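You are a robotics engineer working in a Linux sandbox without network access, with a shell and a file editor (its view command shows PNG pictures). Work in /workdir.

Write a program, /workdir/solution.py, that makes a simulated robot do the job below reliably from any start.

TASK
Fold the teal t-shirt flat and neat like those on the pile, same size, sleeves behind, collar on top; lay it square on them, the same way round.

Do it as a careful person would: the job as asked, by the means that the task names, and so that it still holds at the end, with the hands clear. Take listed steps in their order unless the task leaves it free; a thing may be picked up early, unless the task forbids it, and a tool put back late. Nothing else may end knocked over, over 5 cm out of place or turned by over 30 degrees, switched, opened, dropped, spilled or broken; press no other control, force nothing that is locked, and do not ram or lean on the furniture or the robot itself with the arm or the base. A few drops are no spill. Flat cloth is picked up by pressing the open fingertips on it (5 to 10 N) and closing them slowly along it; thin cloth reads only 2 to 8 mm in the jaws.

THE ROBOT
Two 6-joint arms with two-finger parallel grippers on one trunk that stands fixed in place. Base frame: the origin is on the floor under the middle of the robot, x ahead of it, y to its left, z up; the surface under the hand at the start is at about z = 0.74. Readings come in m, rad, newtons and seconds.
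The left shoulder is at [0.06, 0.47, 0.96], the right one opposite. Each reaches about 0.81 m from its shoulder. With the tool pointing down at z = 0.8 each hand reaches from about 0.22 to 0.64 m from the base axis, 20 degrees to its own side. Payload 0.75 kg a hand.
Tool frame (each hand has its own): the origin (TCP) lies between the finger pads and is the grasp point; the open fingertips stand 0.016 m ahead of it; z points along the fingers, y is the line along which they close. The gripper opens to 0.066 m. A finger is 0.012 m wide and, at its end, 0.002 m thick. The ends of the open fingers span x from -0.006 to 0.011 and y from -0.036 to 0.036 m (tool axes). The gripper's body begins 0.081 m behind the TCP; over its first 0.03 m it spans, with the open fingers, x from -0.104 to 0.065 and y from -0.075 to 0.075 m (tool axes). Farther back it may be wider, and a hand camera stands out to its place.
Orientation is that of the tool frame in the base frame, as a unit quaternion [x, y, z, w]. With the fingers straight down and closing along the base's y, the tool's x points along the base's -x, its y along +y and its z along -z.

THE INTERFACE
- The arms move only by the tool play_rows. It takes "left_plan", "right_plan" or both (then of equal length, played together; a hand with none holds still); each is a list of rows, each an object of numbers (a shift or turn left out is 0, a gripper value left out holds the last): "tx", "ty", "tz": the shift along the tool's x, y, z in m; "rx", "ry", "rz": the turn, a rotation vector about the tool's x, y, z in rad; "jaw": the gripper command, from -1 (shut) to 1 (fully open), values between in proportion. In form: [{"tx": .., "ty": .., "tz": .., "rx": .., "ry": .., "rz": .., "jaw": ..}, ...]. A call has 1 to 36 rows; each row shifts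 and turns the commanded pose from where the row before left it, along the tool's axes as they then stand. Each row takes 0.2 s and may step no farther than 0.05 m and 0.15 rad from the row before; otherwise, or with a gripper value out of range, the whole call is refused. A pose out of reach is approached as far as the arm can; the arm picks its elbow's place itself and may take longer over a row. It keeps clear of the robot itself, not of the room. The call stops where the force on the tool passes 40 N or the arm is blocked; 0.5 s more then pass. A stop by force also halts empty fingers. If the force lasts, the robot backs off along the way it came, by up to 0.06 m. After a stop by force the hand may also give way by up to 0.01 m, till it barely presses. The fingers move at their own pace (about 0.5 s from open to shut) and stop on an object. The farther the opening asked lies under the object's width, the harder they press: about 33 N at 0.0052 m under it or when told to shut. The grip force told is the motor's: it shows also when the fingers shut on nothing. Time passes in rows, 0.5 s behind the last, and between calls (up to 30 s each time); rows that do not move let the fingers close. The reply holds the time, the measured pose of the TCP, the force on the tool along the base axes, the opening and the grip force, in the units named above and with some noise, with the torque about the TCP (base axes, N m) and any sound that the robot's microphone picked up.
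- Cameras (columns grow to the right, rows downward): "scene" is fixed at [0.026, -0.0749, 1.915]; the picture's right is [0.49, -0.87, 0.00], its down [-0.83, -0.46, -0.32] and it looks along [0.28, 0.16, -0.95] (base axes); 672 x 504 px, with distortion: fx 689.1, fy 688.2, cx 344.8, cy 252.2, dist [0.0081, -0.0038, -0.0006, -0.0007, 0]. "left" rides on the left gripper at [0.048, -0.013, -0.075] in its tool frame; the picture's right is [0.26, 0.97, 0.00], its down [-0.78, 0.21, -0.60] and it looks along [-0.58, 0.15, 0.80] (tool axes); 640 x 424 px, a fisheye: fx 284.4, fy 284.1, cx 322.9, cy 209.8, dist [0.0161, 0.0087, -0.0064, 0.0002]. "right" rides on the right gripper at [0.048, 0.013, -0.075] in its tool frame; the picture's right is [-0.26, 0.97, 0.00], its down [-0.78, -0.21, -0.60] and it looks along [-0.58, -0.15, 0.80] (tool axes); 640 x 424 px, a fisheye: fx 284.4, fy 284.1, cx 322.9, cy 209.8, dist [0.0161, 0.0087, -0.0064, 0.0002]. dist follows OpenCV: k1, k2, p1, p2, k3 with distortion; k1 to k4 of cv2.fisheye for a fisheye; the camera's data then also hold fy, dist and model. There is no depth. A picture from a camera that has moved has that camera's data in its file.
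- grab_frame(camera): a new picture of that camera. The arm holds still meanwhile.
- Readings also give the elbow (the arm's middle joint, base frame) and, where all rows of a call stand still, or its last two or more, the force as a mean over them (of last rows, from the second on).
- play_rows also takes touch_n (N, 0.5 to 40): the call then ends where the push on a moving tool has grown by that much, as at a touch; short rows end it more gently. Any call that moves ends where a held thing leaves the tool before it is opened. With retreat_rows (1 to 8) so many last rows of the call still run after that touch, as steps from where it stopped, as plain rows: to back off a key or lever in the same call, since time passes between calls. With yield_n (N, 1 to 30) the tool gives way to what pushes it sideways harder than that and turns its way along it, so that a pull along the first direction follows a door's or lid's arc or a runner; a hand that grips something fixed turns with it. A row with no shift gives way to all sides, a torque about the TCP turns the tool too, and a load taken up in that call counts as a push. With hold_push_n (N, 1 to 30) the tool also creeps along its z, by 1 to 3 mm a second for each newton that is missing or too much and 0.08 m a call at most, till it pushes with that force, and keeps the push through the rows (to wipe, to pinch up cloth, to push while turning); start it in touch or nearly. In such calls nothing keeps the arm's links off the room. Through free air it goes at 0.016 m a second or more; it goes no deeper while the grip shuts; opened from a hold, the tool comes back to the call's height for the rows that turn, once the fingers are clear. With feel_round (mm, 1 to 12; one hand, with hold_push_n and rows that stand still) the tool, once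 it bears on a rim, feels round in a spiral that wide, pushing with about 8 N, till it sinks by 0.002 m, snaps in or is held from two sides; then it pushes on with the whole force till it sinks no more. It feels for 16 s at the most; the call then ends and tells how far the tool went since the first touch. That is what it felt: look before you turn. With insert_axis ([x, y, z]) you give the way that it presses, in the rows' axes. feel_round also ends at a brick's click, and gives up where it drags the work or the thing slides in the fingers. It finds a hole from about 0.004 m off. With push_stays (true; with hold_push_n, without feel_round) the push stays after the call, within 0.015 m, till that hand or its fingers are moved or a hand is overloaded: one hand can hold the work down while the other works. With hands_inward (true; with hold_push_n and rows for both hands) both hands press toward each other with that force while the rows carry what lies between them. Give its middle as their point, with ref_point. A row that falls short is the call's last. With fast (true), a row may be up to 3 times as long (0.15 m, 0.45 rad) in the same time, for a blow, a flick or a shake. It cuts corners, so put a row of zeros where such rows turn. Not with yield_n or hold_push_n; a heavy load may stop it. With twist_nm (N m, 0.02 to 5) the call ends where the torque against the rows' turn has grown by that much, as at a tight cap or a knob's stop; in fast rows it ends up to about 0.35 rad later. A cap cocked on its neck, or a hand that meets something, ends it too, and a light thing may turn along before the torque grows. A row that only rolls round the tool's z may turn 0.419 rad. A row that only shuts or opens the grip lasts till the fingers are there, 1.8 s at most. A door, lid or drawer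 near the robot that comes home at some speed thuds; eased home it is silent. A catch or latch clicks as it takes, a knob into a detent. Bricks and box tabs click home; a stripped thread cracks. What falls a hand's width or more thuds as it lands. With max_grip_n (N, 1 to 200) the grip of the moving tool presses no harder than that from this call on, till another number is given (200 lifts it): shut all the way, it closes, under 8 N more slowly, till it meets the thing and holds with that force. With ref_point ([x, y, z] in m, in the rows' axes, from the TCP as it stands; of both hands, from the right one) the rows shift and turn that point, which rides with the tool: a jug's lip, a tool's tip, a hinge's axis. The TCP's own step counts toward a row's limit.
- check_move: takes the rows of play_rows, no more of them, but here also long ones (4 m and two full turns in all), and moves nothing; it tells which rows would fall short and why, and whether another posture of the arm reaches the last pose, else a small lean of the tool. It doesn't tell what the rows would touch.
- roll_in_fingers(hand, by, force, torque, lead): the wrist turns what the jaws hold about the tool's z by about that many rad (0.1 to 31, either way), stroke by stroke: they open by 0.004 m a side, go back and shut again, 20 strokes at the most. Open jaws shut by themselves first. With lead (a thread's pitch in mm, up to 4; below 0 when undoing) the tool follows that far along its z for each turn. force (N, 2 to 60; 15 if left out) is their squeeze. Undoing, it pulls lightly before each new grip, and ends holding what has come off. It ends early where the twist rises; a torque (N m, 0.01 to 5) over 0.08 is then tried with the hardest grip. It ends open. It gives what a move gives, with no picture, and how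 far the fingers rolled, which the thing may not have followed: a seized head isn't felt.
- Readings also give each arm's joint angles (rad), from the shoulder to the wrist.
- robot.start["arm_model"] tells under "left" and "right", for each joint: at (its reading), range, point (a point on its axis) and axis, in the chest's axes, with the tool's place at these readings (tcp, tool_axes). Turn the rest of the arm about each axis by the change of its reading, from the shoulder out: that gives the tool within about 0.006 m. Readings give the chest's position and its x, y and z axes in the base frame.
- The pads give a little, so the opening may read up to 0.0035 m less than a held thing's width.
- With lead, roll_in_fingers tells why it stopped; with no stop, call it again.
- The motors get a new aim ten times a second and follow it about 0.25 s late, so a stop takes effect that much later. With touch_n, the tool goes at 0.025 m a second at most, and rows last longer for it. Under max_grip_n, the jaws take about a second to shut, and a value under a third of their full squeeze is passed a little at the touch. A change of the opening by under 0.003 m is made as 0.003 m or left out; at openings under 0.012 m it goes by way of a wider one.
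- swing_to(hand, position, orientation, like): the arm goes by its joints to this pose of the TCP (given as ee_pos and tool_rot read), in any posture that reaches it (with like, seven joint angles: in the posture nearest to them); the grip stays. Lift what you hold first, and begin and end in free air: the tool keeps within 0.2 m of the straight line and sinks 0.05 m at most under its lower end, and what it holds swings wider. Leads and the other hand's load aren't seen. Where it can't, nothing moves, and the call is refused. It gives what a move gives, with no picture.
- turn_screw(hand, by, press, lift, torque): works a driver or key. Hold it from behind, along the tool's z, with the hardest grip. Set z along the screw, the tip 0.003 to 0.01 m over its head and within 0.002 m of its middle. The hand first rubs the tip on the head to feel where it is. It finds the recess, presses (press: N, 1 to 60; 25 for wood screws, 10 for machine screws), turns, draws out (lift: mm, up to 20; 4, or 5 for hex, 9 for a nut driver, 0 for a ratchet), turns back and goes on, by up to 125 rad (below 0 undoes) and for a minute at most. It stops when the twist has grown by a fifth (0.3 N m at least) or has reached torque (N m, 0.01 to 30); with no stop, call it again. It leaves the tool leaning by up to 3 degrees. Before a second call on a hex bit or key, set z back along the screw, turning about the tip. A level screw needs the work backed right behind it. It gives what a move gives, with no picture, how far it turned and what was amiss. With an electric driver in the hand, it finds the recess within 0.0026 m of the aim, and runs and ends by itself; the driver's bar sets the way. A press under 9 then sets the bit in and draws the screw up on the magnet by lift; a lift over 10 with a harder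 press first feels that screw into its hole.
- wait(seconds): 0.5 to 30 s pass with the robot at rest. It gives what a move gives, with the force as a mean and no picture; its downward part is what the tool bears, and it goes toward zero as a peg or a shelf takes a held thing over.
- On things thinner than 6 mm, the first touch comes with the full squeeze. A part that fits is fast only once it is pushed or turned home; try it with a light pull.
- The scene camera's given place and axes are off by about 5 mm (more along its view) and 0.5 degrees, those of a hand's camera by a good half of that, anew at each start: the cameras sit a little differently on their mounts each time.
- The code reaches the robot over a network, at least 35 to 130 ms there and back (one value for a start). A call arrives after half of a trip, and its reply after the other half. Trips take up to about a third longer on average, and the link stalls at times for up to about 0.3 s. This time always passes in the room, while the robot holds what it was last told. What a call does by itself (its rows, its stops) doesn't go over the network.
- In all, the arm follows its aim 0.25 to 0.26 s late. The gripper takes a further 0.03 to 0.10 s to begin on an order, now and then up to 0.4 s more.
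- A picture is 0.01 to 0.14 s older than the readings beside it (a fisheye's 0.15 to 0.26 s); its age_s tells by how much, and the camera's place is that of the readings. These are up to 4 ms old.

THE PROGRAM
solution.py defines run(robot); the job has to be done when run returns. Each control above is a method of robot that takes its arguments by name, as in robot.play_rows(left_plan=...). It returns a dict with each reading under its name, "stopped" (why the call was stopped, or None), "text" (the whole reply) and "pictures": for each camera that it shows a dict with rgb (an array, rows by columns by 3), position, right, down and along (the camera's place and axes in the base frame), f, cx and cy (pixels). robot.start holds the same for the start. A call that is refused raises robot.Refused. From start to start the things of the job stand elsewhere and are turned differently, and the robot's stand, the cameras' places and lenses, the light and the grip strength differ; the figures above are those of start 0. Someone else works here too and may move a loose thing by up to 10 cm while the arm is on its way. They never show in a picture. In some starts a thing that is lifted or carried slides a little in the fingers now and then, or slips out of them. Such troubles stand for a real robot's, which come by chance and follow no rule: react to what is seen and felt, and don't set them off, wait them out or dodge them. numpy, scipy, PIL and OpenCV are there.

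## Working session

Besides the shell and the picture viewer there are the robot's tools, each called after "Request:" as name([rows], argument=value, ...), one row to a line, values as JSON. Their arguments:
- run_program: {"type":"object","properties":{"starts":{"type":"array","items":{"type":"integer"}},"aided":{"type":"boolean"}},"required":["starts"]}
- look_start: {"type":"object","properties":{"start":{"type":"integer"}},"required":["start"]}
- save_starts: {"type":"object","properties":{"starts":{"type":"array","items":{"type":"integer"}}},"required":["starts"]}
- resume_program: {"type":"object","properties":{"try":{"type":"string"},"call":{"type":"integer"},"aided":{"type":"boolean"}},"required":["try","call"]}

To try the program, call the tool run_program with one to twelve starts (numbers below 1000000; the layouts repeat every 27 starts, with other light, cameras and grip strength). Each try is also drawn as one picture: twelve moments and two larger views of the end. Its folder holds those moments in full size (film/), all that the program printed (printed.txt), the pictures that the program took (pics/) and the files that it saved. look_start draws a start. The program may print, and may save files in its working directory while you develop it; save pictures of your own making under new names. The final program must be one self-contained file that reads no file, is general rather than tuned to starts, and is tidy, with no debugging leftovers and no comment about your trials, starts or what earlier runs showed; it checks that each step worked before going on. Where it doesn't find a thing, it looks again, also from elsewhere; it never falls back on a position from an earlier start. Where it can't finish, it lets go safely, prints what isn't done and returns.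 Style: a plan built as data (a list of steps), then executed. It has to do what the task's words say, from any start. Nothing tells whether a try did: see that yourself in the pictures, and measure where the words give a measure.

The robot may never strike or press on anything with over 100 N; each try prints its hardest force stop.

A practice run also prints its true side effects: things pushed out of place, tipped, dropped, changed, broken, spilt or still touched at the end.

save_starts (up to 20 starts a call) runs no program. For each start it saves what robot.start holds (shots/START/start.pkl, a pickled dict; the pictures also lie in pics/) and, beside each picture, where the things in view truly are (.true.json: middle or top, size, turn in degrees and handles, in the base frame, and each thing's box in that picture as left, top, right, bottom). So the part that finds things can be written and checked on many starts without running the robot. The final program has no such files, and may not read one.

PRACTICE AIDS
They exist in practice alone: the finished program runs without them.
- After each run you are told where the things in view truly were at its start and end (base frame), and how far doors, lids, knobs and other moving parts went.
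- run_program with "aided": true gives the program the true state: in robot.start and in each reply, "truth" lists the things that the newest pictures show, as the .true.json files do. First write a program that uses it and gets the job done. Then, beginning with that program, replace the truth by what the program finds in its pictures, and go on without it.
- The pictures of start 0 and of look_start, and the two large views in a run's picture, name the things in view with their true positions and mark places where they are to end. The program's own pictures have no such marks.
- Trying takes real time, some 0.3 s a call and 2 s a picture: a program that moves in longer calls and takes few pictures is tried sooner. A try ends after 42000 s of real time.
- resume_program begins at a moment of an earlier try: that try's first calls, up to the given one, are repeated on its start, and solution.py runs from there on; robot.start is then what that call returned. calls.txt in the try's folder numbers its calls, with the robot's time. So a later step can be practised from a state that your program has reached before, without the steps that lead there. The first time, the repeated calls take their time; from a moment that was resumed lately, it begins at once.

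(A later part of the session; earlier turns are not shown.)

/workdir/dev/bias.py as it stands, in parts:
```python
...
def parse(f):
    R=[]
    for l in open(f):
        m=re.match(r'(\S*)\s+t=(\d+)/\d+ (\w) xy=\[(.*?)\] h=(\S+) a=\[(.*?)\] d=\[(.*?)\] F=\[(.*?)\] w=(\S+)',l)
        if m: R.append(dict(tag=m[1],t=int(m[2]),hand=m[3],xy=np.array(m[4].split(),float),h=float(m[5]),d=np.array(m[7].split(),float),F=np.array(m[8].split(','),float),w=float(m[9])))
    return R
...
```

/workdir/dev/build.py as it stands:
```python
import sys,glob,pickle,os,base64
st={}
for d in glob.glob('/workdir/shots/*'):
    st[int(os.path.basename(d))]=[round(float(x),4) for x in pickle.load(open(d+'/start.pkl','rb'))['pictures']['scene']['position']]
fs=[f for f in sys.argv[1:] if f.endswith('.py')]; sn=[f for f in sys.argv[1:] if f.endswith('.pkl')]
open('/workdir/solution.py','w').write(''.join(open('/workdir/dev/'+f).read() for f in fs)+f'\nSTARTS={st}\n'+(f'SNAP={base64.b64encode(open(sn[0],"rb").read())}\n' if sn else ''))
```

View /workdir/pics/e.png

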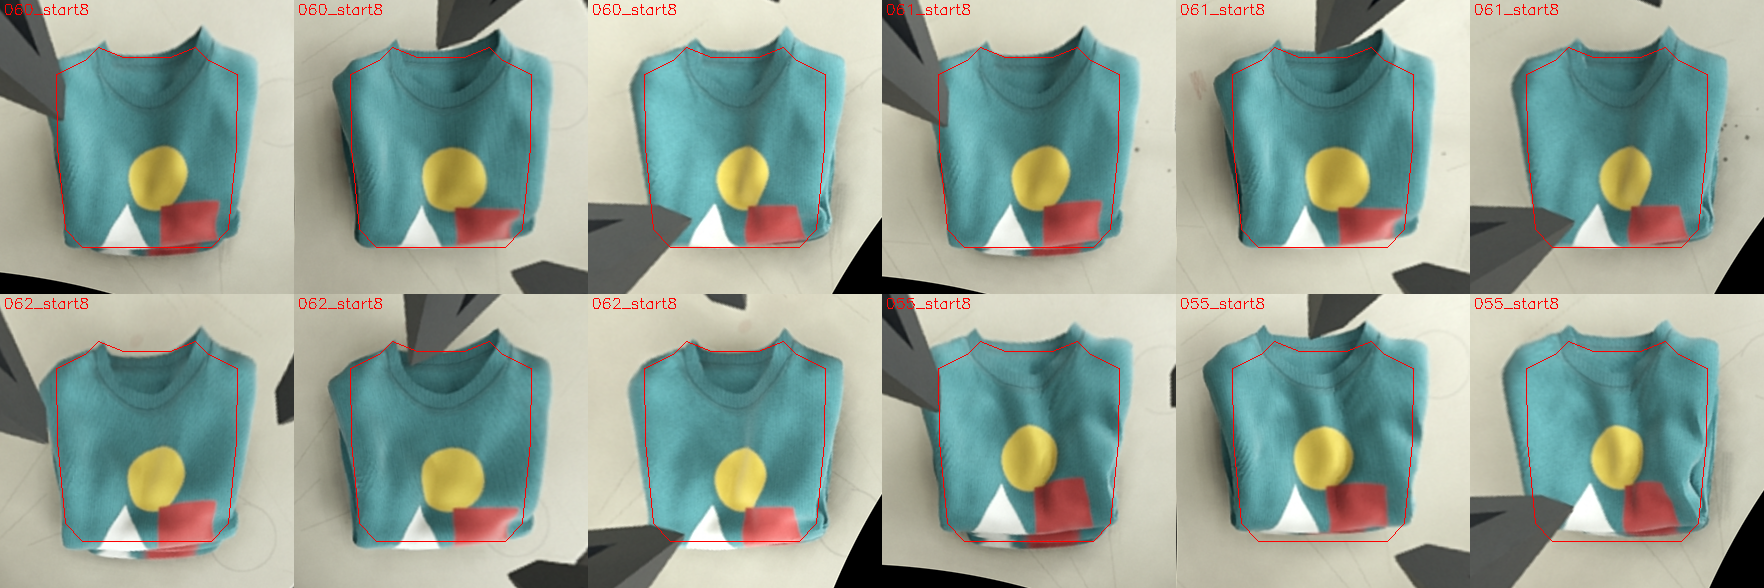

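```bash
cd /workdir/dev && cat > e31.py <<'E'


V={}
def variant(robot): pass
E
cp job.py job_v12.py; python3 build.py core.py rig.py devlib.py job.py e31.py && python3 -c "import ast;ast.parse(open('/workdir/solution.py').read())"
```

```text
(no output)
```

Request:
run_program(starts=[270,271,273,274,277,279,282,284,288,291,292,296], aided=true)

```text
start 270: the program ran to its end; ended at 502 s after 331 calls; force stops 0; side effects: none; picture: runs/063_start270/film.png
truly, at the start (base frame, m): teal t-shirt middle [0.407, 0.119, 0.742], its own corners (two of the hem, then the upper outer ends) [[0.21, 0.006, 0.742], [0.241, 0.273, 0.745], [0.518, 0.316, 0.743], [0.47, -0.099, 0.743]], the middle of its top edge [0.566, 0.1, 0.742], 100% lying open; folded teal t-shirt middle [0.454, -0.296, 0.77], turned -77.0 degrees; folded teal t-shirt middle [0.454, -0.299, 0.75], turned -79.0 degrees
truly, at the end (base frame, m): teal t-shirt middle [0.461, -0.305, 0.793], its own corners (two of the hem, then the upper outer ends) [[0.51, -0.249, 0.794], [0.548, -0.363, 0.791], [0.546, -0.33, 0.782], [0.476, -0.256, 0.786]], the middle of its top edge [0.543, -0.282, 0.782], 31% lying open; folded teal t-shirt middle [0.456, -0.307, 0.77], turned -83.0 degrees; folded teal t-shirt middle [0.455, -0.305, 0.75], turned -81.0 degrees
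The shirt lies folded on the pile.

start 271: the program ran to its end; ended at 514 s after 346 calls; force stops 0; side effects: none; picture: runs/063_start271/film.png
truly, at the start (base frame, m): teal t-shirt middle [0.375, 0.033, 0.742], its own corners (two of the hem, then the upper outer ends) [[0.194, -0.104, 0.742], [0.191, 0.165, 0.745], [0.46, 0.243, 0.743], [0.465, -0.175, 0.743]], the middle of its top edge [0.535, 0.035, 0.742], 100% lying open; folded teal t-shirt middle [0.444, -0.388, 0.77], turned -122.0 degrees; folded teal t-shirt middle [0.436, -0.393, 0.75], turned -124.0 degrees
truly, at the end (base frame, m): teal t-shirt middle [0.436, -0.404, 0.792], its own corners (two of the hem, then the upper outer ends) [[0.519, -0.384, 0.789], [0.482, -0.487, 0.79], [0.456, -0.457, 0.785], [0.472, -0.433, 0.794]], the middle of its top edge [0.512, -0.441, 0.782], 31% lying open; folded teal t-shirt middle [0.429, -0.396, 0.77], turned -119.0 degrees; folded teal t-shirt middle [0.436, -0.405, 0.75], turned -118.0 degrees
The shirt lies folded on the pile.

start 273: the program ran to its end; ended at 572 s after 394 calls; force stops 2, the hardest at 40 N; side effects: none; picture: runs/063_start273/film.png
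truly, at the start (base frame, m): teal t-shirt middle [0.43, 0.125, 0.742], its own corners (two of the hem, then the upper outer ends) [[0.241, -0.001, 0.742], [0.254, 0.268, 0.745], [0.527, 0.329, 0.743], [0.507, -0.088, 0.743]], the middle of its top edge [0.59, 0.117, 0.742], 100% lying open; folded teal t-shirt middle [0.387, -0.222, 0.77], turned -92.0 degrees; folded teal t-shirt middle [0.384, -0.233, 0.75], turned -95.0 degrees
truly, at the end (base frame, m): teal t-shirt middle [0.391, -0.235, 0.792], its own corners (two of the hem, then the upper outer ends) [[0.454, -0.179, 0.792], [0.462, -0.295, 0.795], [0.458, -0.26, 0.786], [0.437, -0.24, 0.785]], the middle of its top edge [0.476, -0.225, 0.784], 31% lying open; folded teal t-shirt middle [0.39, -0.235, 0.77], turned -91.0 degrees; folded teal t-shirt middle [0.386, -0.237, 0.75], turned -91.0 degrees
Trying to bring the pile up to it: a move was cut short.
Trying to bring the pile up to it: a move was cut short.
The shirt lies folded on the pile.

start 274: the program ran to its end; ended at 505 s after 331 calls; force stops 0; side effects: none; picture: runs/063_start274/film.png
truly, at the start (base frame, m): teal t-shirt middle [0.436, 0.083, 0.742], its own corners (two of the hem, then the upper outer ends) [[0.232, -0.016, 0.742], [0.281, 0.249, 0.745], [0.56, 0.273, 0.743], [0.484, -0.138, 0.743]], the middle of its top edge [0.594, 0.054, 0.742], 100% lying open; folded teal t-shirt middle [0.383, -0.227, 0.77], turned -98.0 degrees; folded teal t-shirt middle [0.378, -0.242, 0.75], turned -100.0 degrees
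truly, at the end (base frame, m): teal t-shirt middle [0.362, -0.241, 0.789], its own corners (two of the hem, then the upper outer ends) [[0.439, -0.171, 0.762], [0.419, -0.334, 0.788], [0.422, -0.278, 0.786], [0.427, -0.223, 0.787]], the middle of its top edge [0.446, -0.253, 0.775], 33% lying open; folded teal t-shirt middle [0.348, -0.248, 0.77], turned -105.0 degrees; folded teal t-shirt middle [0.357, -0.251, 0.75], turned -105.0 degrees
The shirt lies folded on the pile.

start 277: the program ran to its end; ended at 602 s after 401 calls; force stops 0; side effects: none; picture: runs/063_start277/film.png
truly, at the start (base frame, m): teal t-shirt middle [0.436, -0.134, 0.742], its own corners (two of the hem, then the upper outer ends) [[0.237, -0.241, 0.742], [0.276, 0.025, 0.745], [0.553, 0.061, 0.743], [0.493, -0.353, 0.743]], the middle of its top edge [0.596, -0.157, 0.742], 100% lying open; folded teal t-shirt middle [0.403, -0.478, 0.77], turned -57.0 degrees; folded teal t-shirt middle [0.404, -0.487, 0.75], turned -60.0 degrees
truly, at the end (base frame, m): teal t-shirt middle [0.405, -0.494, 0.789], its own corners (two of the hem, then the upper outer ends) [[0.374, -0.398, 0.747], [0.51, -0.509, 0.791], [0.472, -0.458, 0.783], [0.432, -0.449, 0.786]], the middle of its top edge [0.48, -0.438, 0.77], 36% lying open; folded teal t-shirt middle [0.402, -0.5, 0.77], turned -56.0 degrees; folded teal t-shirt middle [0.396, -0.501, 0.75], turned -57.0 degrees
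Trying to lay it on the pile: the cloth slipped from a hand.
The shirt lies folded on the pile.

start 279: the program ran to its end; ended at 511 s after 332 calls; force stops 0; side effects: none; picture: runs/063_start279/film.png
truly, at the start (base frame, m): teal t-shirt middle [0.489, 0.145, 0.742], its own corners (two of the hem, then the upper outer ends) [[0.315, 0.0, 0.742], [0.299, 0.269, 0.745], [0.564, 0.359, 0.743], [0.589, -0.058, 0.743]], the middle of its top edge [0.649, 0.155, 0.742], 100% lying open
truly, at the end (base frame, m): teal t-shirt middle [0.587, -0.286, 0.792], its own corners (two of the hem, then the upper outer ends) [[0.604, -0.188, 0.787], [0.671, -0.293, 0.792], [0.665, -0.298, 0.79], [0.62, -0.236, 0.785]], the middle of its top edge [0.66, -0.238, 0.782], 32% lying open; folded teal t-shirt middle [0.592, -0.291, 0.77], turned -62.0 degrees; folded teal t-shirt middle [0.584, -0.287, 0.75], turned -59.0 degrees
The shirt lies folded on the pile.

start 282: the program ran to its end; ended at 504 s after 349 calls; force stops 0; side effects: none; picture: runs/063_start282/film.png
truly, at the start (base frame, m): teal t-shirt middle [0.427, 0.051, 0.742], its own corners (two of the hem, then the upper outer ends) [[0.263, -0.105, 0.742], [0.229, 0.162, 0.745], [0.487, 0.27, 0.743], [0.54, -0.145, 0.743]], the middle of its top edge [0.586, 0.072, 0.742], 100% lying open; folded teal t-shirt middle [0.509, -0.287, 0.77], turned -121.0 degrees; folded teal t-shirt middle [0.501, -0.292, 0.75], turned -124.0 degrees
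truly, at the end (base frame, m): teal t-shirt middle [0.477, -0.304, 0.793], its own corners (two of the hem, then the upper outer ends) [[0.558, -0.272, 0.79], [0.527, -0.351, 0.796], [0.473, -0.367, 0.794], [0.524, -0.33, 0.786]], the middle of its top edge [0.56, -0.329, 0.782], 30% lying open; folded teal t-shirt middle [0.479, -0.304, 0.77], turned -108.0 degrees; folded teal t-shirt middle [0.475, -0.314, 0.75], turned -108.0 degrees
The shirt lies folded on the pile.

start 284: the program ran to its end; ended at 481 s after 331 calls; force stops 0; side effects: none; picture: runs/063_start284/film.png
truly, at the start (base frame, m): teal t-shirt middle [0.497, 0.073, 0.742], its own corners (two of the hem, then the upper outer ends) [[0.332, -0.082, 0.742], [0.3, 0.185, 0.745], [0.559, 0.291, 0.743], [0.609, -0.124, 0.743]], the middle of its top edge [0.656, 0.093, 0.742], 100% lying open; folded teal t-shirt middle [0.507, -0.236, 0.77], turned -67.0 degrees; folded teal t-shirt middle [0.507, -0.239, 0.75], turned -70.0 degrees
truly, at the end (base frame, m): teal t-shirt middle [0.509, -0.245, 0.792], its own corners (two of the hem, then the upper outer ends) [[0.541, -0.159, 0.787], [0.602, -0.253, 0.793], [0.542, -0.273, 0.79], [0.549, -0.206, 0.785]], the middle of its top edge [0.584, -0.204, 0.782], 30% lying open; folded teal t-shirt middle [0.517, -0.252, 0.77], turned -63.0 degrees; folded teal t-shirt middle [0.512, -0.247, 0.75], turned -62.0 degrees
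The shirt lies folded on the pile.

start 288: the program ran to its end; ended at 490 s after 331 calls; force stops 0; side effects: none; picture: runs/063_start288/film.png
truly, at the start (base frame, m): teal t-shirt middle [0.399, 0.023, 0.742], its own corners (two of the hem, then the upper outer ends) [[0.234, -0.133, 0.742], [0.202, 0.135, 0.745], [0.46, 0.242, 0.743], [0.511, -0.174, 0.743]], the middle of its top edge [0.558, 0.043, 0.742], 100% lying open; folded teal t-shirt middle [0.328, -0.321, 0.77], turned -83.0 degrees; folded teal t-shirt middle [0.328, -0.326, 0.75], turned -86.0 degrees
truly, at the end (base frame, m): teal t-shirt middle [0.329, -0.334, 0.792], its own corners (two of the hem, then the upper outer ends) [[0.392, -0.283, 0.793], [0.412, -0.39, 0.793], [0.382, -0.326, 0.788], [0.375, -0.346, 0.799]], the middle of its top edge [0.412, -0.332, 0.784], 30% lying open; folded teal t-shirt middle [0.334, -0.332, 0.77], turned -86.0 degrees; folded teal t-shirt middle [0.333, -0.332, 0.75], turned -85.0 degrees
The shirt lies folded on the pile.

start 291: the program ran to its end; ended at 607 s after 412 calls; force stops 1, the hardest at 40 N; side effects: none; picture: runs/063_start291/film.png
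truly, at the start (base frame, m): teal t-shirt middle [0.453, 0.015, 0.742], its own corners (two of the hem, then the upper outer ends) [[0.277, -0.128, 0.742], [0.264, 0.141, 0.745], [0.53, 0.228, 0.743], [0.55, -0.19, 0.743]], the middle of its top edge [0.613, 0.023, 0.742], 100% lying open; folded teal t-shirt middle [0.457, -0.418, 0.77], turned -117.0 degrees; folded teal t-shirt middle [0.45, -0.426, 0.75], turned -119.0 degrees
truly, at the end (base frame, m): teal t-shirt middle [0.449, -0.424, 0.789], its own corners (two of the hem, then the upper outer ends) [[0.51, -0.368, 0.776], [0.492, -0.524, 0.792], [0.506, -0.47, 0.783], [0.521, -0.395, 0.781]], the middle of its top edge [0.539, -0.451, 0.781], 35% lying open; folded teal t-shirt middle [0.451, -0.44, 0.77], turned -108.0 degrees; folded teal t-shirt middle [0.446, -0.435, 0.75], turned -112.0 degrees
Trying to bring the pile up to it: a move was cut short.
Trying to have it lie square: the shirt does not lie square on the pile.
Trying to have it lie square: the shirt does not lie square on the pile.
Trying to have it lie square: the shirt does not lie square on the pile.
Not done: have it lie square.

start 292: the program ran to its end; ended at 515 s after 346 calls; force stops 0; side effects: none; picture: runs/063_start292/film.png
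truly, at the start (base frame, m): teal t-shirt middle [0.417, -0.041, 0.742], its own corners (two of the hem, then the upper outer ends) [[0.239, -0.181, 0.742], [0.23, 0.088, 0.745], [0.498, 0.171, 0.743], [0.511, -0.247, 0.743]], the middle of its top edge [0.577, -0.036, 0.742], 100% lying open; folded teal t-shirt middle [0.404, -0.407, 0.77], turned -50.0 degrees; folded teal t-shirt middle [0.405, -0.417, 0.75], turned -53.0 degrees
truly, at the end (base frame, m): teal t-shirt middle [0.396, -0.432, 0.793], its own corners (two of the hem, then the upper outer ends) [[0.424, -0.358, 0.793], [0.475, -0.437, 0.783], [0.412, -0.396, 0.785], [0.435, -0.402, 0.796]], the middle of its top edge [0.469, -0.371, 0.782], 32% lying open; folded teal t-shirt middle [0.405, -0.422, 0.77], turned -52.0 degrees; folded teal t-shirt middle [0.402, -0.428, 0.75], turned -50.0 degrees
The shirt lies folded on the pile.

start 296: the program ran to its end; ended at 515 s after 329 calls; force stops 0; side effects: none; picture: runs/063_start296/film.png
truly, at the start (base frame, m): teal t-shirt middle [0.376, -0.117, 0.742], its own corners (two of the hem, then the upper outer ends) [[0.208, -0.269, 0.742], [0.181, -0.001, 0.745], [0.442, 0.1, 0.743], [0.484, -0.316, 0.743]], the middle of its top edge [0.536, -0.101, 0.742], 100% lying open; folded teal t-shirt middle [0.34, -0.521, 0.77], turned -100.0 degrees; folded teal t-shirt middle [0.335, -0.536, 0.75], turned -103.0 degrees
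truly, at the end (base frame, m): teal t-shirt middle [0.332, -0.538, 0.791], its own corners (two of the hem, then the upper outer ends) [[0.408, -0.5, 0.794], [0.382, -0.604, 0.789], [0.379, -0.539, 0.785], [0.393, -0.543, 0.789]], the middle of its top edge [0.422, -0.55, 0.782], 32% lying open; folded teal t-shirt middle [0.337, -0.534, 0.77], turned -96.0 degrees; folded teal t-shirt middle [0.335, -0.542, 0.75], turned -97.0 degrees
The shirt lies folded on the pile.
```

```bash
cd /workdir/dev; wc -l core.py rig.py job.py devlib.py e31.py; cat core.py
```

```text
  258 core.py
  342 rig.py
  691 job.py
   91 devlib.py
    4 e31.py
 1386 total
import itertools

import numpy as np
import cv2
from scipy.spatial.transform import Rotation

HANDS = ("left", "right")
SIDE = {"left": 1.0, "right": -1.0}
OTHER = {"left": "right", "right": "left"}
TABLE = 0.74            # height of the table top
CLOTH = TABLE + 0.003   # height of the edge of a flat garment
PILE_HEIGHT = 0.04
PILE_SIZE = np.array([0.178, 0.163])
STACK_HEIGHT = 0.065    # of the pile with the shirt on it
PILE_EDGE = TABLE + PILE_HEIGHT - 0.01   # height at which the pile's outline is seen
TIP = 0.016             # the fingertips stand this far ahead of the TCP
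FULL_OPENING = 0.066
DEG = np.pi / 180


def mirrored(half):
    return np.array(half + [(u, -v) for u, v in half[::-1]])


# Outlines as (toward the collar, sideways): the open t-shirt from its hem, a folded one from its middle.
SHIRT = mirrored([(0.0, 0.1345), (0.2065, 0.1345), (0.1905, 0.173), (0.264, 0.2175), (0.2915, 0.175),
                  (0.3215, 0.115), (0.3465, 0.058), (0.357, 0.046), (0.3465, 0.025), (0.343, 0.008)])
FOLDED = mirrored([(-0.085, 0.055), (-0.07, 0.069), (0.0, 0.076), (0.062, 0.077), (0.074, 0.052),
                   (0.085, 0.041), (0.076, 0.02)])
DISC = np.array([-0.038, 0.013])   # the yellow disc of the print on a folded shirt


# ---------------------------------------------------------------- geometry

def turn(vector):
    """Rotation matrix of a rotation vector."""
    return cv2.Rodrigues(np.asarray(vector, float))[0]


def turn_of(matrix):
    """Rotation vector of a rotation matrix."""
    return Rotation.from_matrix(matrix).as_rotvec()


def unit(angle):
    return np.array([np.cos(angle), np.sin(angle)])


class Frame:
    """A place on the table: u runs along the heading, v to its left."""

    def __init__(self, x, y, heading):
        self.origin, self.heading = np.array([x, y], float), float(heading)
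        self.axes = np.array([unit(heading), unit(heading + np.pi / 2)])

    def to_base(self, points):
        return self.origin + np.asarray(points, float) @ self.axes

    def to_own(self, points):
        return (np.asarray(points, float) - self.origin) @ self.axes.T

    def numbers(self):
        return np.r_[self.origin, self.heading]

    def toward(self, other, share):
        return Frame(*(self.numbers() + share * (other.numbers() - self.numbers())))

    def lies_at(self, other, distance, angle):
        return np.linalg.norm(self.origin - other.origin) < distance and abs(self.heading - other.heading) < angle

    def off(self, other):
        """About how far the edges of a folded shirt in this frame lie from those of one in the other."""
        return np.hypot(np.linalg.norm(self.origin - other.origin), 0.1 * (self.heading - other.heading))

    def grid(self, half_length, half_width, step):
        """Points of the table around the origin, by rows and columns."""
        u, v = np.arange(-half_length, half_length, step), np.arange(-half_width, half_width, step)
        return self.to_base(np.stack(np.meshgrid(u, v, indexing="ij"), -1))


def stages(start, stops):
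    """Frames from a start through some stops, each leg in four parts."""
    return [start] + [a.toward(b, share) for a, b in zip([start] + stops, stops) for share in (0.25, 0.5, 0.75, 1)]


def outside_by(polygon, points):
    """Signed distance of points from a clockwise polygon (positive outside), and its gradient."""
    points, sides = np.reshape(points, (-1, 2)), np.roll(polygon, -1, 0) - polygon
    rel = points[:, None] - polygon
    along = np.clip((rel * sides).sum(-1) / (sides * sides).sum(-1), 0, 1)
    off = rel - along[..., None] * sides
    nearest = (off * off).sum(-1).argmin(1)
    off, side = off[np.arange(len(points)), nearest], sides[nearest]
    sign = np.where(side[:, 0] * off[:, 1] > side[:, 1] * off[:, 0], 1.0, -1.0)
    distance = (np.linalg.norm(off, axis=1) + 1e-9) * sign
    return distance, off / distance[:, None]


# ---------------------------------------------------------------- arms

class Chain:
    """Kinematics of one arm's six turning joints, in the base frame."""
    USED = [0, 1, 3, 4, 5, 6]

    def __init__(self, model, chest):
        self.at = np.array(model["at"])[self.USED]
        self.range = np.array(model["range"])[self.USED]
        self.points = np.array(model["point"])[self.USED] + chest
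        axes = np.array(model["axis"])[self.USED]
        self.axes = axes / np.linalg.norm(axes, axis=1, keepdims=True)
        self.tcp = np.array(model["tcp"]) + chest
        self.tool = Rotation.from_matrix(np.array(model["tool_axes"]).T).as_matrix()
        self.shoulder = self.points[1]

    def solve(self, q):
        """TCP, tool axes and Jacobian at these joint angles."""
        rot, shift, axes, points = np.eye(3), np.zeros(3), [], []
        for axis, point, angle in zip(self.axes, self.points, q - self.at):
            axes.append(rot @ axis)
            points.append(rot @ point + shift)
            rot = rot @ turn(axis * angle)
            shift = points[-1] - rot @ point
        tcp, axes = rot @ self.tcp + shift, np.array(axes)
        return tcp, rot @ self.tool, np.hstack([np.cross(axes, tcp - np.array(points)), axes]).T

    def forward(self, q):
        return self.solve(q)[:2]

    def inverse(self, position, axes, q):
        """Joint angles near q for a pose, or None."""
        q = np.array(q, float)
        for _ in range(30):
            tcp, rot, jacobian = self.solve(q)
            error = np.r_[position - tcp, turn_of(axes @ rot.T)]
            if np.abs(error).max() < 1e-4:
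                return q
            step = np.linalg.solve(jacobian.T @ jacobian + 1e-6 * np.eye(6), jacobian.T @ error)
            q += step * min(1.0, 0.4 / np.abs(step).max())
        return None


# ---------------------------------------------------------------- cameras

class View:
    """One picture with the place and axes (rows: right, down, along) of its camera."""

    def __init__(self, name, picture, joints=None):
        self.name, self.joints, self.rgb = name, joints, np.asarray(picture["rgb"])
        self.position = np.array(picture["position"], float)
        self.axes = Rotation.from_matrix([picture[k] for k in ("right", "down", "along")]).as_matrix()
        self.told = (self.position, self.axes)
        self.focal = np.array([picture["f"], picture.get("fy", picture["f"])])
        self.centre = np.array([picture["cx"], picture["cy"]])
        self.dist = np.array(picture.get("dist", np.zeros(5)), float)
        self.fisheye = picture.get("model") == "fisheye"

    def _bend(self, angle):
        k, a2 = self.dist, angle * angle
        return 1 + a2 * (k[0] + a2 * (k[1] + a2 * (k[2] + a2 * k[3])))

    def _distort(self, xy):
        k, x, y = self.dist, xy[..., 0], xy[..., 1]
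        r2 = x * x + y * y
        gain = 1 + r2 * (k[0] + r2 * (k[1] + r2 * k[4]))
        return np.stack([x * gain + 2 * k[2] * x * y + k[3] * (r2 + 2 * x * x),
                         y * gain + k[2] * (r2 + 2 * y * y) + 2 * k[3] * x * y], -1)

    def pixels(self, points):
        own = (np.asarray(points, float) - self.position) @ self.axes.T
        if self.fisheye:
            radius = np.linalg.norm(own[..., :2], axis=-1, keepdims=True) + 1e-9
            angle = np.minimum(np.arctan2(radius, own[..., 2:]), 1.6)
            flat = own[..., :2] * angle * self._bend(angle) / radius
        else:
            flat = self._distort(np.clip(own[..., :2] / np.maximum(own[..., 2:], 1e-3), -1.5, 1.5))
        return flat * self.focal + self.centre

    def rays(self, pixels):
        """Unit rays of pixels, in the camera's own axes."""
        seen = (np.asarray(pixels, float) - self.centre) / self.focal
        if self.fisheye:
            radius = np.linalg.norm(seen, axis=-1, keepdims=True) + 1e-9
            angle = radius
            for _ in range(5):
                angle = radius / self._bend(angle)
            return np.concatenate([seen / radius * np.sin(angle), np.cos(angle)], -1)
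        flat = seen
        for _ in range(5):
            flat = flat + seen - self._distort(flat)
        rays = np.concatenate([flat, np.ones_like(flat[..., :1])], -1)
        return rays / np.linalg.norm(rays, axis=-1, keepdims=True)


def shown_at(view, mask, grid, height):
    """What a mask of the picture holds at a grid of points on a level."""
    pixels = view.pixels(np.dstack([grid, np.full(grid.shape[:2], height)])).astype(np.float32)
    return cv2.remap(mask.astype(np.uint8), pixels[..., 0], pixels[..., 1], cv2.INTER_NEAREST) > 0


def meet_level(position, axes, rays, height):
    """Where a camera's rays meet a level plane, and how far off that is."""
    rays = rays @ axes
    reach = (height - position[2]) / np.minimum(rays[..., 2], -0.05)
    return position[:2] + reach[..., None] * rays[..., :2], reach


def colours(rgb):
    """Masks of a picture's teal cloth, the yellow and red of its print and the table; and its teal-ness."""
    red, green, blue = cv2.GaussianBlur(rgb.astype(np.float32), (0, 0), 0.8).transpose(2, 0, 1)
    teal = (np.minimum(green, blue) - red > 0.14 * (np.maximum(green, blue) + 25)) & (blue < 1.3 * green)
    teal = cv2.morphologyEx(teal.astype(np.uint8), cv2.MORPH_OPEN, np.ones((3, 3))) > 0
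    level = np.median(green[teal]) if teal.any() else 120.0
    bright = (green > 0.92 * level) | (green > 0.65 * level) & (red > 1.1 * blue)
    table = ~teal & bright & (blue > 0.55 * red) & (green > 0.75 * red)
    cast = np.median(blue[table] / green[table]) if table.any() else 0.88
    return {"teal": teal, "red": (red > 1.5 * green + 10) & (blue > 0.7 * green),
            "yellow": (blue < 0.86 * cast * green - 6) & (red > 0.9 * green) & (red < 1.3 * green),
            "table": table, "tealness": (green + blue) / 2 - red}


def cloth_edges(view, spacing=4):
    """Pixels (to a fraction) where cloth borders on bare table, and the way out from each."""
    seen = colours(view.rgb)
    beside = cv2.dilate(seen["teal"].astype(np.uint8), np.ones((41, 41))) > 0
    cloth = cv2.morphologyEx((seen["teal"] | seen["red"] & beside).astype(np.uint8), cv2.MORPH_CLOSE, np.ones((5, 5)))
    found, steps = [np.zeros((0, 4))], np.arange(-4.0, 7.1, 0.5)
    for contour in cv2.findContours(cloth, cv2.RETR_EXTERNAL, cv2.CHAIN_APPROX_NONE)[0]:
        line = contour[:, 0].astype(np.float32)
        if len(line) < 60:
            continue
        ahead = np.roll(line, -4, 0) - np.roll(line, 4, 0)
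        normal = np.c_[-ahead[:, 1], ahead[:, 0]] / (np.linalg.norm(ahead, axis=1, keepdims=True) + 1e-6)
        line, normal = line[::spacing], normal[::spacing]
        probes = (line[:, None] + steps[:, None] * normal[:, None]).astype(np.float32)
        profile, on_table, on_cloth = (
            cv2.remap(image.astype(np.float32), probes[..., 0], probes[..., 1], cv2.INTER_LINEAR)
            for image in (seen["tealness"], seen["table"], cloth))
        profile = np.abs(profile[:, :17] - profile[:, 15:18].mean(1, keepdims=True))
        within = np.clip(0.5 + (profile - profile[:, :3].mean(1, keepdims=True) / 2) / 12, 0, 1)
        offset = steps[0] - 0.25 + 0.5 * within.sum(1)
        good = (on_table[:, -6:].min(1) > 0.5) & (on_cloth[:, :3].min(1) > 0.5)
        found.append(np.c_[line + offset[:, None] * normal, normal][good])
    return np.hsplit(np.vstack(found), 2)


def edge_points(views, thickness=0.0, base=CLOTH):
    """Where on the table pictures show the outline of cloth of this thickness."""
    found = []
    for view in views:
        pixels, normals = cloth_edges(view)
        points, along = (meet_level(view.position, view.axes, view.rays(p), base)[0]
                         for p in (pixels, pixels + normals[:, ::-1] * (1, -1)))
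        out = (along - points)[:, ::-1] * (1, -1)
        out /= np.linalg.norm(out, axis=1, keepdims=True) + 1e-9
        slant = (points - view.position[:2]) / (view.position[2] - base)
        facing_away = (out * slant).sum(1, keepdims=True) > 0
        found.append(points - slant * thickness * np.where(facing_away, 0.85, 0.3))
    return np.vstack(found)
```

```bash
cd /workdir/dev; cat rig.py
```

```text
# ---------------------------------------------------------------- moving

class Trouble(Exception):
    """A step did not work out."""


XY, Z, HEADING, LEAN, OPENING, PUSH = slice(0, 2), 2, 3, slice(4, 6), 6, 7
PARTS = {"xy": XY, "height": Z, "heading": HEADING, "lean": LEAN, "opening": OPENING, "push": PUSH}
STIFFNESS = np.array([240.0, 240, 240, 130, 130, 100])   # of the joints, N m / rad
MOST_LEAN = 49 * DEG    # beyond it the wrist straightens and loses a freedom
DOWN = np.diag([-1.0, 1.0, -1.0])


def pose(xy, height, heading=0.0, lean=(0.0, 0.0), opening=FULL_OPENING):
    """A hand's pose: the point between the fingertips, its height over the table, the heading
    (square to the closing line), the way and angle by which the fingers point off the vertical,
    the opening, and the downward push."""
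    return np.array([*xy, height, heading, *lean, opening, 0.0], float)


def changed(p, **parts):
    p = p.copy()
    for name, value in parts.items():
        p[PARTS[name]] = value
    return p


def tool_axes(p):
    return turn([p[LEAN][1], -p[LEAN][0], 0]) @ turn([0, 0, p[HEADING]]) @ DOWN


def tips_from_tcp(axes):
    """From the TCP to the point between the fingertips, at the height of their lower corners."""
    return TIP * axes[:, 2] + [0, 0, min(0.011 * axes[2, 0], -0.006 * axes[2, 0]) - TABLE]


def tcp_of(p):
    return p[:3] - tips_from_tcp(tool_axes(p))


def drawn_back(p, distance):
    """The pose moved back along the fingers."""
    return p - np.r_[distance * tool_axes(p)[:, 2], np.zeros(5)]


class Rig:
    """The robot, commanded in true poses: its joint and camera errors are allowed for."""

    def __init__(self, robot):
        self.robot, self.reading = robot, robot.start
        chest = np.array(robot.start["chest position"], float)
        self.chain = {h: Chain(robot.start["arm_model"][h], chest) for h in HANDS}
        self.errors = {"left": np.zeros(12), "right": np.zeros(12), "scene": np.zeros(6)}
        self.mount, self.command, self.at = {}, {}, {}
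        for hand in HANDS:
            view = View(hand, robot.start["pictures"][hand])
            tcp, axes = self.read_pose(hand)
            self.mount[hand] = (axes.T @ (view.position - tcp), view.axes @ axes)
            self.at[hand] = pose((0, 0), 0)
            self.take_stock(hand)

    def read_pose(self, hand):
        return (np.array(self.reading[hand + "_ee_pos"], float),
                Rotation.from_quat(self.reading[hand + "_tool_rot"]).as_matrix())

    def joints(self, hand):
        return np.array(self.reading[hand + "_joint angles"], float)[Chain.USED]

    def width(self, hand):
        return self.reading[hand + "_gripper_width"]

    def holds(self, hand):
        return self.width(hand) > 0.0006 and self.reading[hand + "_grip_force"] > 1.0

    def measured(self, hand):
        """The hand's true pose now."""
        tcp, axes = self.chain[hand].forward(self.joints(hand) + self.errors[hand][:6])
        off = axes[:2, 2]
        lean = off / (np.linalg.norm(off) + 1e-9) * np.arccos(np.clip(-axes[2, 2], -1, 1))
        heading = turn_of(turn([-lean[1], lean[0], 0]) @ axes @ DOWN)[2]
        heading += 2 * np.pi * np.round((self.at[hand][HEADING] - heading) / (2 * np.pi))
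        return np.r_[tcp + tips_from_tcp(axes), heading, lean, self.width(hand), 0.0]

    def take_stock(self, hand):
        """Go on from where the hand is, after a move that was cut short."""
        self.command[hand] = (*self.read_pose(hand), self.joints(hand), np.zeros(6))
        self.at[hand] = changed(self.measured(hand), opening=self.at[hand][OPENING])

    def trim(self, hands):
        """Let the next move make up for what the hands, at rest in free air, are off their poses."""
        for hand in hands:
            (tcp, axes, *rest), aimed, got = self.command[hand], self.at[hand], self.measured(hand)
            self.command[hand] = (tcp + tcp_of(got) - tcp_of(aimed), tool_axes(got) @ tool_axes(aimed).T @ axes, *rest)

    def spare_reach(self, hand, p):
        """How much farther out from the shoulder the wrist could go."""
        wrist = tcp_of(p) - 0.2 * tool_axes(p)[:, 2] - self.chain[hand].shoulder
        out, up = np.hypot(wrist[0], wrist[1]), wrist[2]
        if up < 0.094:
            return 0.302 + np.sqrt(max(0.09 - (up - 0.047) ** 2, 0)) - out
        return np.sqrt(max(0.606 ** 2 - up * up, 0)) - out

    def leaned(self, hand, p, along=None, spare=0.02):
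        """The pose with the fingers leaned just enough to reach it, if need be only along one line."""
        way = p[XY] - self.chain[hand].shoulder[:2]
        if along is not None:
            way = unit(along) * (way @ unit(along))
        way = way / np.linalg.norm(way)
        tries = [changed(p, lean=p[LEAN] + way * angle) for angle in np.arange(0, 49, 1.5) * DEG]
        tries = [p] + [t for t in tries if np.linalg.norm(t[LEAN]) < MOST_LEAN]
        return max(tries, key=lambda t: min(self.spare_reach(hand, t), spare))

    def rows(self, hand, poses):
        """Rows for these poses. Each joint is led by as much as its friction makes it trail."""
        chain, offset = self.chain[hand], self.errors[hand][:6]
        (tcp, axes, joints, way), rows = self.command[hand], []
        for p in poses:
            goal = chain.inverse(tcp_of(p), tool_axes(p), joints + offset)
            if goal is None:
                raise Trouble(f"the {hand} hand cannot reach {np.round(p[XY], 2)}")
            lever = np.linalg.norm((tcp_of(p) - 0.2 * tool_axes(p)[:, 2] - chain.shoulder)[:2])
            friction = np.array([0.13, 1.5 * lever, 0.42, 0.1, 0.17, 0.22]) * DEG
            sag = np.array([0, 0.73 - 2 * lever, -0.33, 0, 0.2, 0]) * DEG
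            way = np.clip(way + 3 * (goal - offset - joints) / friction, -1, 1)
            joints = goal - offset
            give = -p[PUSH] * chain.solve(goal)[2][2] / STIFFNESS
            next_tcp, next_axes = chain.forward(joints + way * friction + sag + give)
            step = np.r_[axes.T @ (next_tcp - tcp), turn_of(axes.T @ next_axes),
                         np.clip(2 * p[OPENING] / FULL_OPENING - 1, -1, 1)]
            rows.append(dict(zip(("tx", "ty", "tz", "rx", "ry", "rz", "jaw"), step.tolist())))
            tcp, axes = next_tcp, next_axes
        return rows, (tcp, axes, joints, way)

    def play(self, paths, **options):
        """Play lists of poses, one row each; tells whether all rows ran in full."""
        count = max(len(path) for path in paths.values())
        for first in range(0, count, 36):
            parts = {h: (list(path) + [path[-1]] * count)[first:min(first + 36, count)]
                     for h, path in paths.items()}
            made = {h: self.rows(h, part) for h, part in parts.items()}
            self.reading = self.robot.play_rows(**{h + "_plan": m[0] for h, m in made.items()}, **options)
            for hand, (_, command) in made.items():
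                self.command[hand], self.at[hand] = command, parts[hand][-1]
            short = self.reading["stopped"] or "out of reach" in self.reading["text"]
            self.note(list(made), short)  # DEV
            if short:
                for hand in made:
                    self.take_stock(hand)
                return False
        return True

    def through(self, goals, speed, spin):
        """Rows along straight legs through each hand's goal poses, the hands keeping in step."""
        goals = {h: np.atleast_2d(g) for h, g in goals.items()}
        paths = {h: [self.at[h]] for h in goals}
        for leg in range(max(len(g) for g in goals.values())):
            steps = {h: g[min(leg, len(g) - 1)] - paths[h][-1] for h, g in goals.items()}
            seconds = max(max(np.linalg.norm(s[:3]) / speed, np.linalg.norm(s[3:6]) / spin,
                              abs(s[OPENING]) / 0.08, abs(s[PUSH]) / 15)
                          for s in steps.values())
            count = max(1, int(np.ceil(seconds / 0.2 - 0.05)))
            for hand, step in steps.items():
                start = paths[hand][-1]
                paths[hand] += [start + step * k / count for k in range(1, count + 1)]
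        return {h: path[1:] for h, path in paths.items()}

    def move(self, goals, speed=0.15, spin=0.55, **options):
        return self.play(self.through(goals, speed, spin), **options)

    def back_off(self, hands):
        """Open the hands and draw them back along their fingers, whatever their poses."""
        self.reading = self.robot.play_rows(**{h + "_plan": [{"jaw": 0.0}] * 2 + [{"tz": -0.02}] * 5 for h in hands})
        for hand in hands:
            self.at[hand] = changed(self.at[hand], opening=FULL_OPENING / 2)
            self.take_stock(hand)

    def place(self, view, errors=None):
        """The true place and axes of a picture's camera."""
        errors = self.errors[view.name] if errors is None else errors
        if view.name == "scene":
            return view.told[0] + errors[3:], view.told[1] @ turn(errors[:3])
        tcp, axes = self.chain[view.name].forward(view.joints + errors[:6])
        spot, look = self.mount[view.name]
        return tcp + axes @ (spot + errors[9:]), look @ turn(errors[6:9]) @ axes.T

    def look(self, camera):
        if camera != "scene":
            self.reading = self.robot.wait(seconds=0.5)
        view = View(camera, self.robot.grab_frame(camera=camera)["pictures"][camera])
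        if camera != "scene":
            spot, look = self.mount[camera]
            axes = view.axes.T @ look
            view.joints = self.chain[camera].inverse(view.position - axes @ spot, axes, self.joints(camera))
        view.position, view.axes = self.place(view)
        self.keep(view)  # DEV
        return view

    def parked(self, hand):
        return pose((0.32, 0.44 * SIDE[hand]), 0.20, -30 * DEG * SIDE[hand])

    def park(self):
        self.move({hand: self.parked(hand) for hand in HANDS})

    def view_from(self, hand, target, height, heading, tilt=0.0):
        """A picture of a place from a hand's camera, with the other hand out of the way."""
        back = (height + 0.09) * np.tan(18 * DEG + tilt) - 0.048 - 0.09 * np.sin(tilt)
        xy = np.asarray(target) - unit(heading) * back
        xy[0] = max(xy[0], 0.29 if height < 0.13 else 0.25)
        for _ in range(40):
            p = self.leaned(hand, pose(xy, height, heading, unit(heading) * tilt), spare=0.025)
            if self.spare_reach(hand, p) > 0.024 and np.linalg.norm(p[LEAN]) < max(tilt + 5 * DEG, 20 * DEG):
                break
            xy = xy + (self.chain[hand].shoulder[:2] - xy) * 0.025
        self.move({hand: p, OTHER[hand]: self.parked(OTHER[hand])})
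        return self.look(hand)


# ---------------------------------------------------------------- finding things

ERROR_SIZES = {"scene": np.r_[[0.4 * DEG] * 3, 0.004, 0.004, 0.008],
               "left": np.r_[np.array([1.5, 1, 1, 4, 3, 4, 0.3, 0.3, 0.3]) * DEG, [0.003] * 3]}
ERROR_SIZES["right"] = ERROR_SIZES["left"]


def fit_shape(shape, guess, leeway, points, first_gate=0.04):
    """The numbers with which an outline best runs through the points, and which points it meets."""
    guess, leeway = np.array(guess, float), np.array(leeway, float)
    numbers = guess
    for gate in np.geomspace(first_gate, 0.003, 16):
        miss = outside_by(shape(numbers), points)[0]
        weight = 1 / (1 + (miss / gate) ** 2) / 0.005
        slope = np.array([np.clip(outside_by(shape(numbers + 1e-4 * step), points)[0] - miss, -1e-4, 1e-4)
                          for step in np.diag(leeway)]) * weight / 1e-4
        numbers = numbers - leeway * np.linalg.solve(slope @ slope.T + np.eye(len(guess)),
                                                     slope @ (miss * weight) + (numbers - guess) / leeway)
    return numbers, np.abs(outside_by(shape(numbers), points)[0]) < 0.005


def cut_off(polygon, beyond):
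    """What is left of a polygon without the part where the linear measure is positive."""
    kept = []
    for a, b, far_a, far_b in zip(polygon, np.roll(polygon, -1, 0), beyond, np.roll(beyond, -1)):
        if far_a <= 0:
            kept.append(a)
        if far_a * far_b < 0:
            kept.append(a + (b - a) * far_a / (far_a - far_b))
    return np.array(kept)


# A shirt is told by: its frame, each side's width at the hem and at the shoulder, and where it begins.
WIDTHS, BEGIN = {"left": slice(3, 5), "right": slice(5, 7)}, 7
UNFOLDED = np.array([0.3, 0.3, 0.3, 0.3, -0.01])


def shirt_shape(numbers):
    outline = cut_off(SHIRT, numbers[BEGIN] - SHIRT[:, 0])
    for side in HANDS:
        low, high = numbers[WIDTHS[side]]
        outline = cut_off(outline, SIDE[side] * outline[:, 1] - low - (high - low) * outline[:, 0] / 0.335)
    return Frame(*numbers[:3]).to_base(outline)


def fit_shirt(guesses, points, first_gate=0.04):
    """The best of the fits from these guesses, and which points it meets."""
    return max((fit_shape(shirt_shape, g, np.r_[0.1, 0.1, 0.3, np.where(np.isclose(g[3:], UNFOLDED), 1e-9, 0.01)],
                          points, first_gate) for g in guesses), key=lambda fit: fit[1].sum())


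def other_cloth(views, shirt):
    """The middle of the largest patch of teal on the table that is not the shirt, or None."""
    grid = Frame(0.5, 0, 0).grid(0.35, 0.75, 0.01)
    seen = np.zeros(grid.shape[:2], np.float32)
    for view in views:
        at = np.argwhere(shown_at(view, colours(view.rgb)["teal"], grid, PILE_EDGE))
        spots = grid[tuple(at.T)]
        below = spots + (spots - view.position[:2]) * (PILE_EDGE - CLOTH) / (view.position[2] - PILE_EDGE)
        seen[tuple(at[outside_by(shirt_shape(shirt), below)[0] > 0.02].T)] += 1
    share = cv2.GaussianBlur(np.sqrt(seen), (0, 0), 5)
    return grid[np.unravel_index(share.argmax(), share.shape)] if share.max() > 0.25 else None


def patch_near(views, colour, near, top, radius, least):
    """The middle of the patch of a colour, of at least some area, that lies nearest to a place; or None."""
    grid = Frame(*near, 0).grid(radius, radius, 0.002)
    seen = np.any([shown_at(view, colours(view.rgb)[colour], grid, top) for view in views], 0)
    count, labels = cv2.connectedComponents(cv2.morphologyEx(seen.astype(np.uint8), cv2.MORPH_CLOSE, np.ones((9, 9))))
    patches = [grid[labels == k] for k in range(1, count)]
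    return min((np.median(patch, 0) for patch in patches if len(patch) * 0.002 ** 2 > least),
               key=lambda middle: np.linalg.norm(middle - near), default=None)


def fit_folded(views, near, top):
    """The frame of a folded shirt that lies print up around a place, or None."""
    yellow = patch_near(views, "yellow", near, top, 0.17, 6e-4)
    red = None if yellow is None else patch_near(views, "red", yellow, top, 0.085, 2e-4)
    if red is None:
        return None
    heading = np.arctan2(*(Frame(0, 0, 33 * DEG).to_own(yellow - red))[::-1])
    guess = np.r_[Frame(*yellow, heading).to_base(-DISC), heading]
    points = edge_points(views, 0.02, top - 0.022)
    numbers, met = fit_shape(lambda n: Frame(*n).to_base(FOLDED), guess, (0.01, 0.01, 0.1),
                             points[np.linalg.norm(points - guess[:2], axis=1) < 0.14], 0.02)
    return Frame(*numbers) if met.sum() > 15 else None


def calibrate(rig, views, shirt):
    """Fit the joint and camera errors, and the shirt's place, to pictures of the open shirt."""
    names = ("scene", "left", "right")
    cuts = np.cumsum([len(ERROR_SIZES[n]) for n in names])
    sizes = np.concatenate([ERROR_SIZES[n] for n in names] + [[1.0] * 3])
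    slots = dict(zip(names + ("shirt",), np.split(np.arange(len(sizes)), cuts)))
    seen = [(view, view.rays(cloth_edges(view)[0])) for view in views]

    def landed(x, view, rays):
        points, reach = meet_level(*rig.place(view, x[slots[view.name]]), rays, CLOTH)
        return Frame(*x[-3:]).to_own(points), reach

    x = np.concatenate([rig.errors[n] for n in names] + [shirt.numbers()])
    for gate in np.geomspace(0.04, 0.004, 18):
        curvature, gradient, misses = np.eye(len(x)), np.r_[(x / sizes)[:-3], 0, 0, 0], []
        for view, rays in seen:
            if len(rays) < 20:
                continue
            points, reach = landed(x, view, rays)
            miss, normal = outside_by(SHIRT, points)
            weight = min(1, np.sqrt(60 / len(rays))) / (0.001 + reach / view.focal[0]) / (1 + (miss / gate) ** 2)
            slope = np.zeros((len(x), len(rays)))
            for k in np.r_[slots[view.name], slots["shirt"]]:
                moved = landed(x + 1e-4 * sizes * (np.arange(len(x)) == k), view, rays)[0]
                slope[k] = ((moved - points) * normal).sum(1) * weight / 1e-4
            curvature += slope @ slope.T
            gradient += slope @ (miss * weight)
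            misses.append(np.abs(miss[np.abs(miss) < 0.02]))
        x = x - np.linalg.solve(curvature, gradient) * sizes
    rig.errors.update({name: x[slots[name]] for name in names})
    for hand in HANDS:
        rig.at[hand] = changed(rig.measured(hand), opening=rig.at[hand][OPENING])
    for view in views:
        view.position, view.axes = rig.place(view)
    return Frame(*x[-3:]), np.median(np.concatenate(misses))
```

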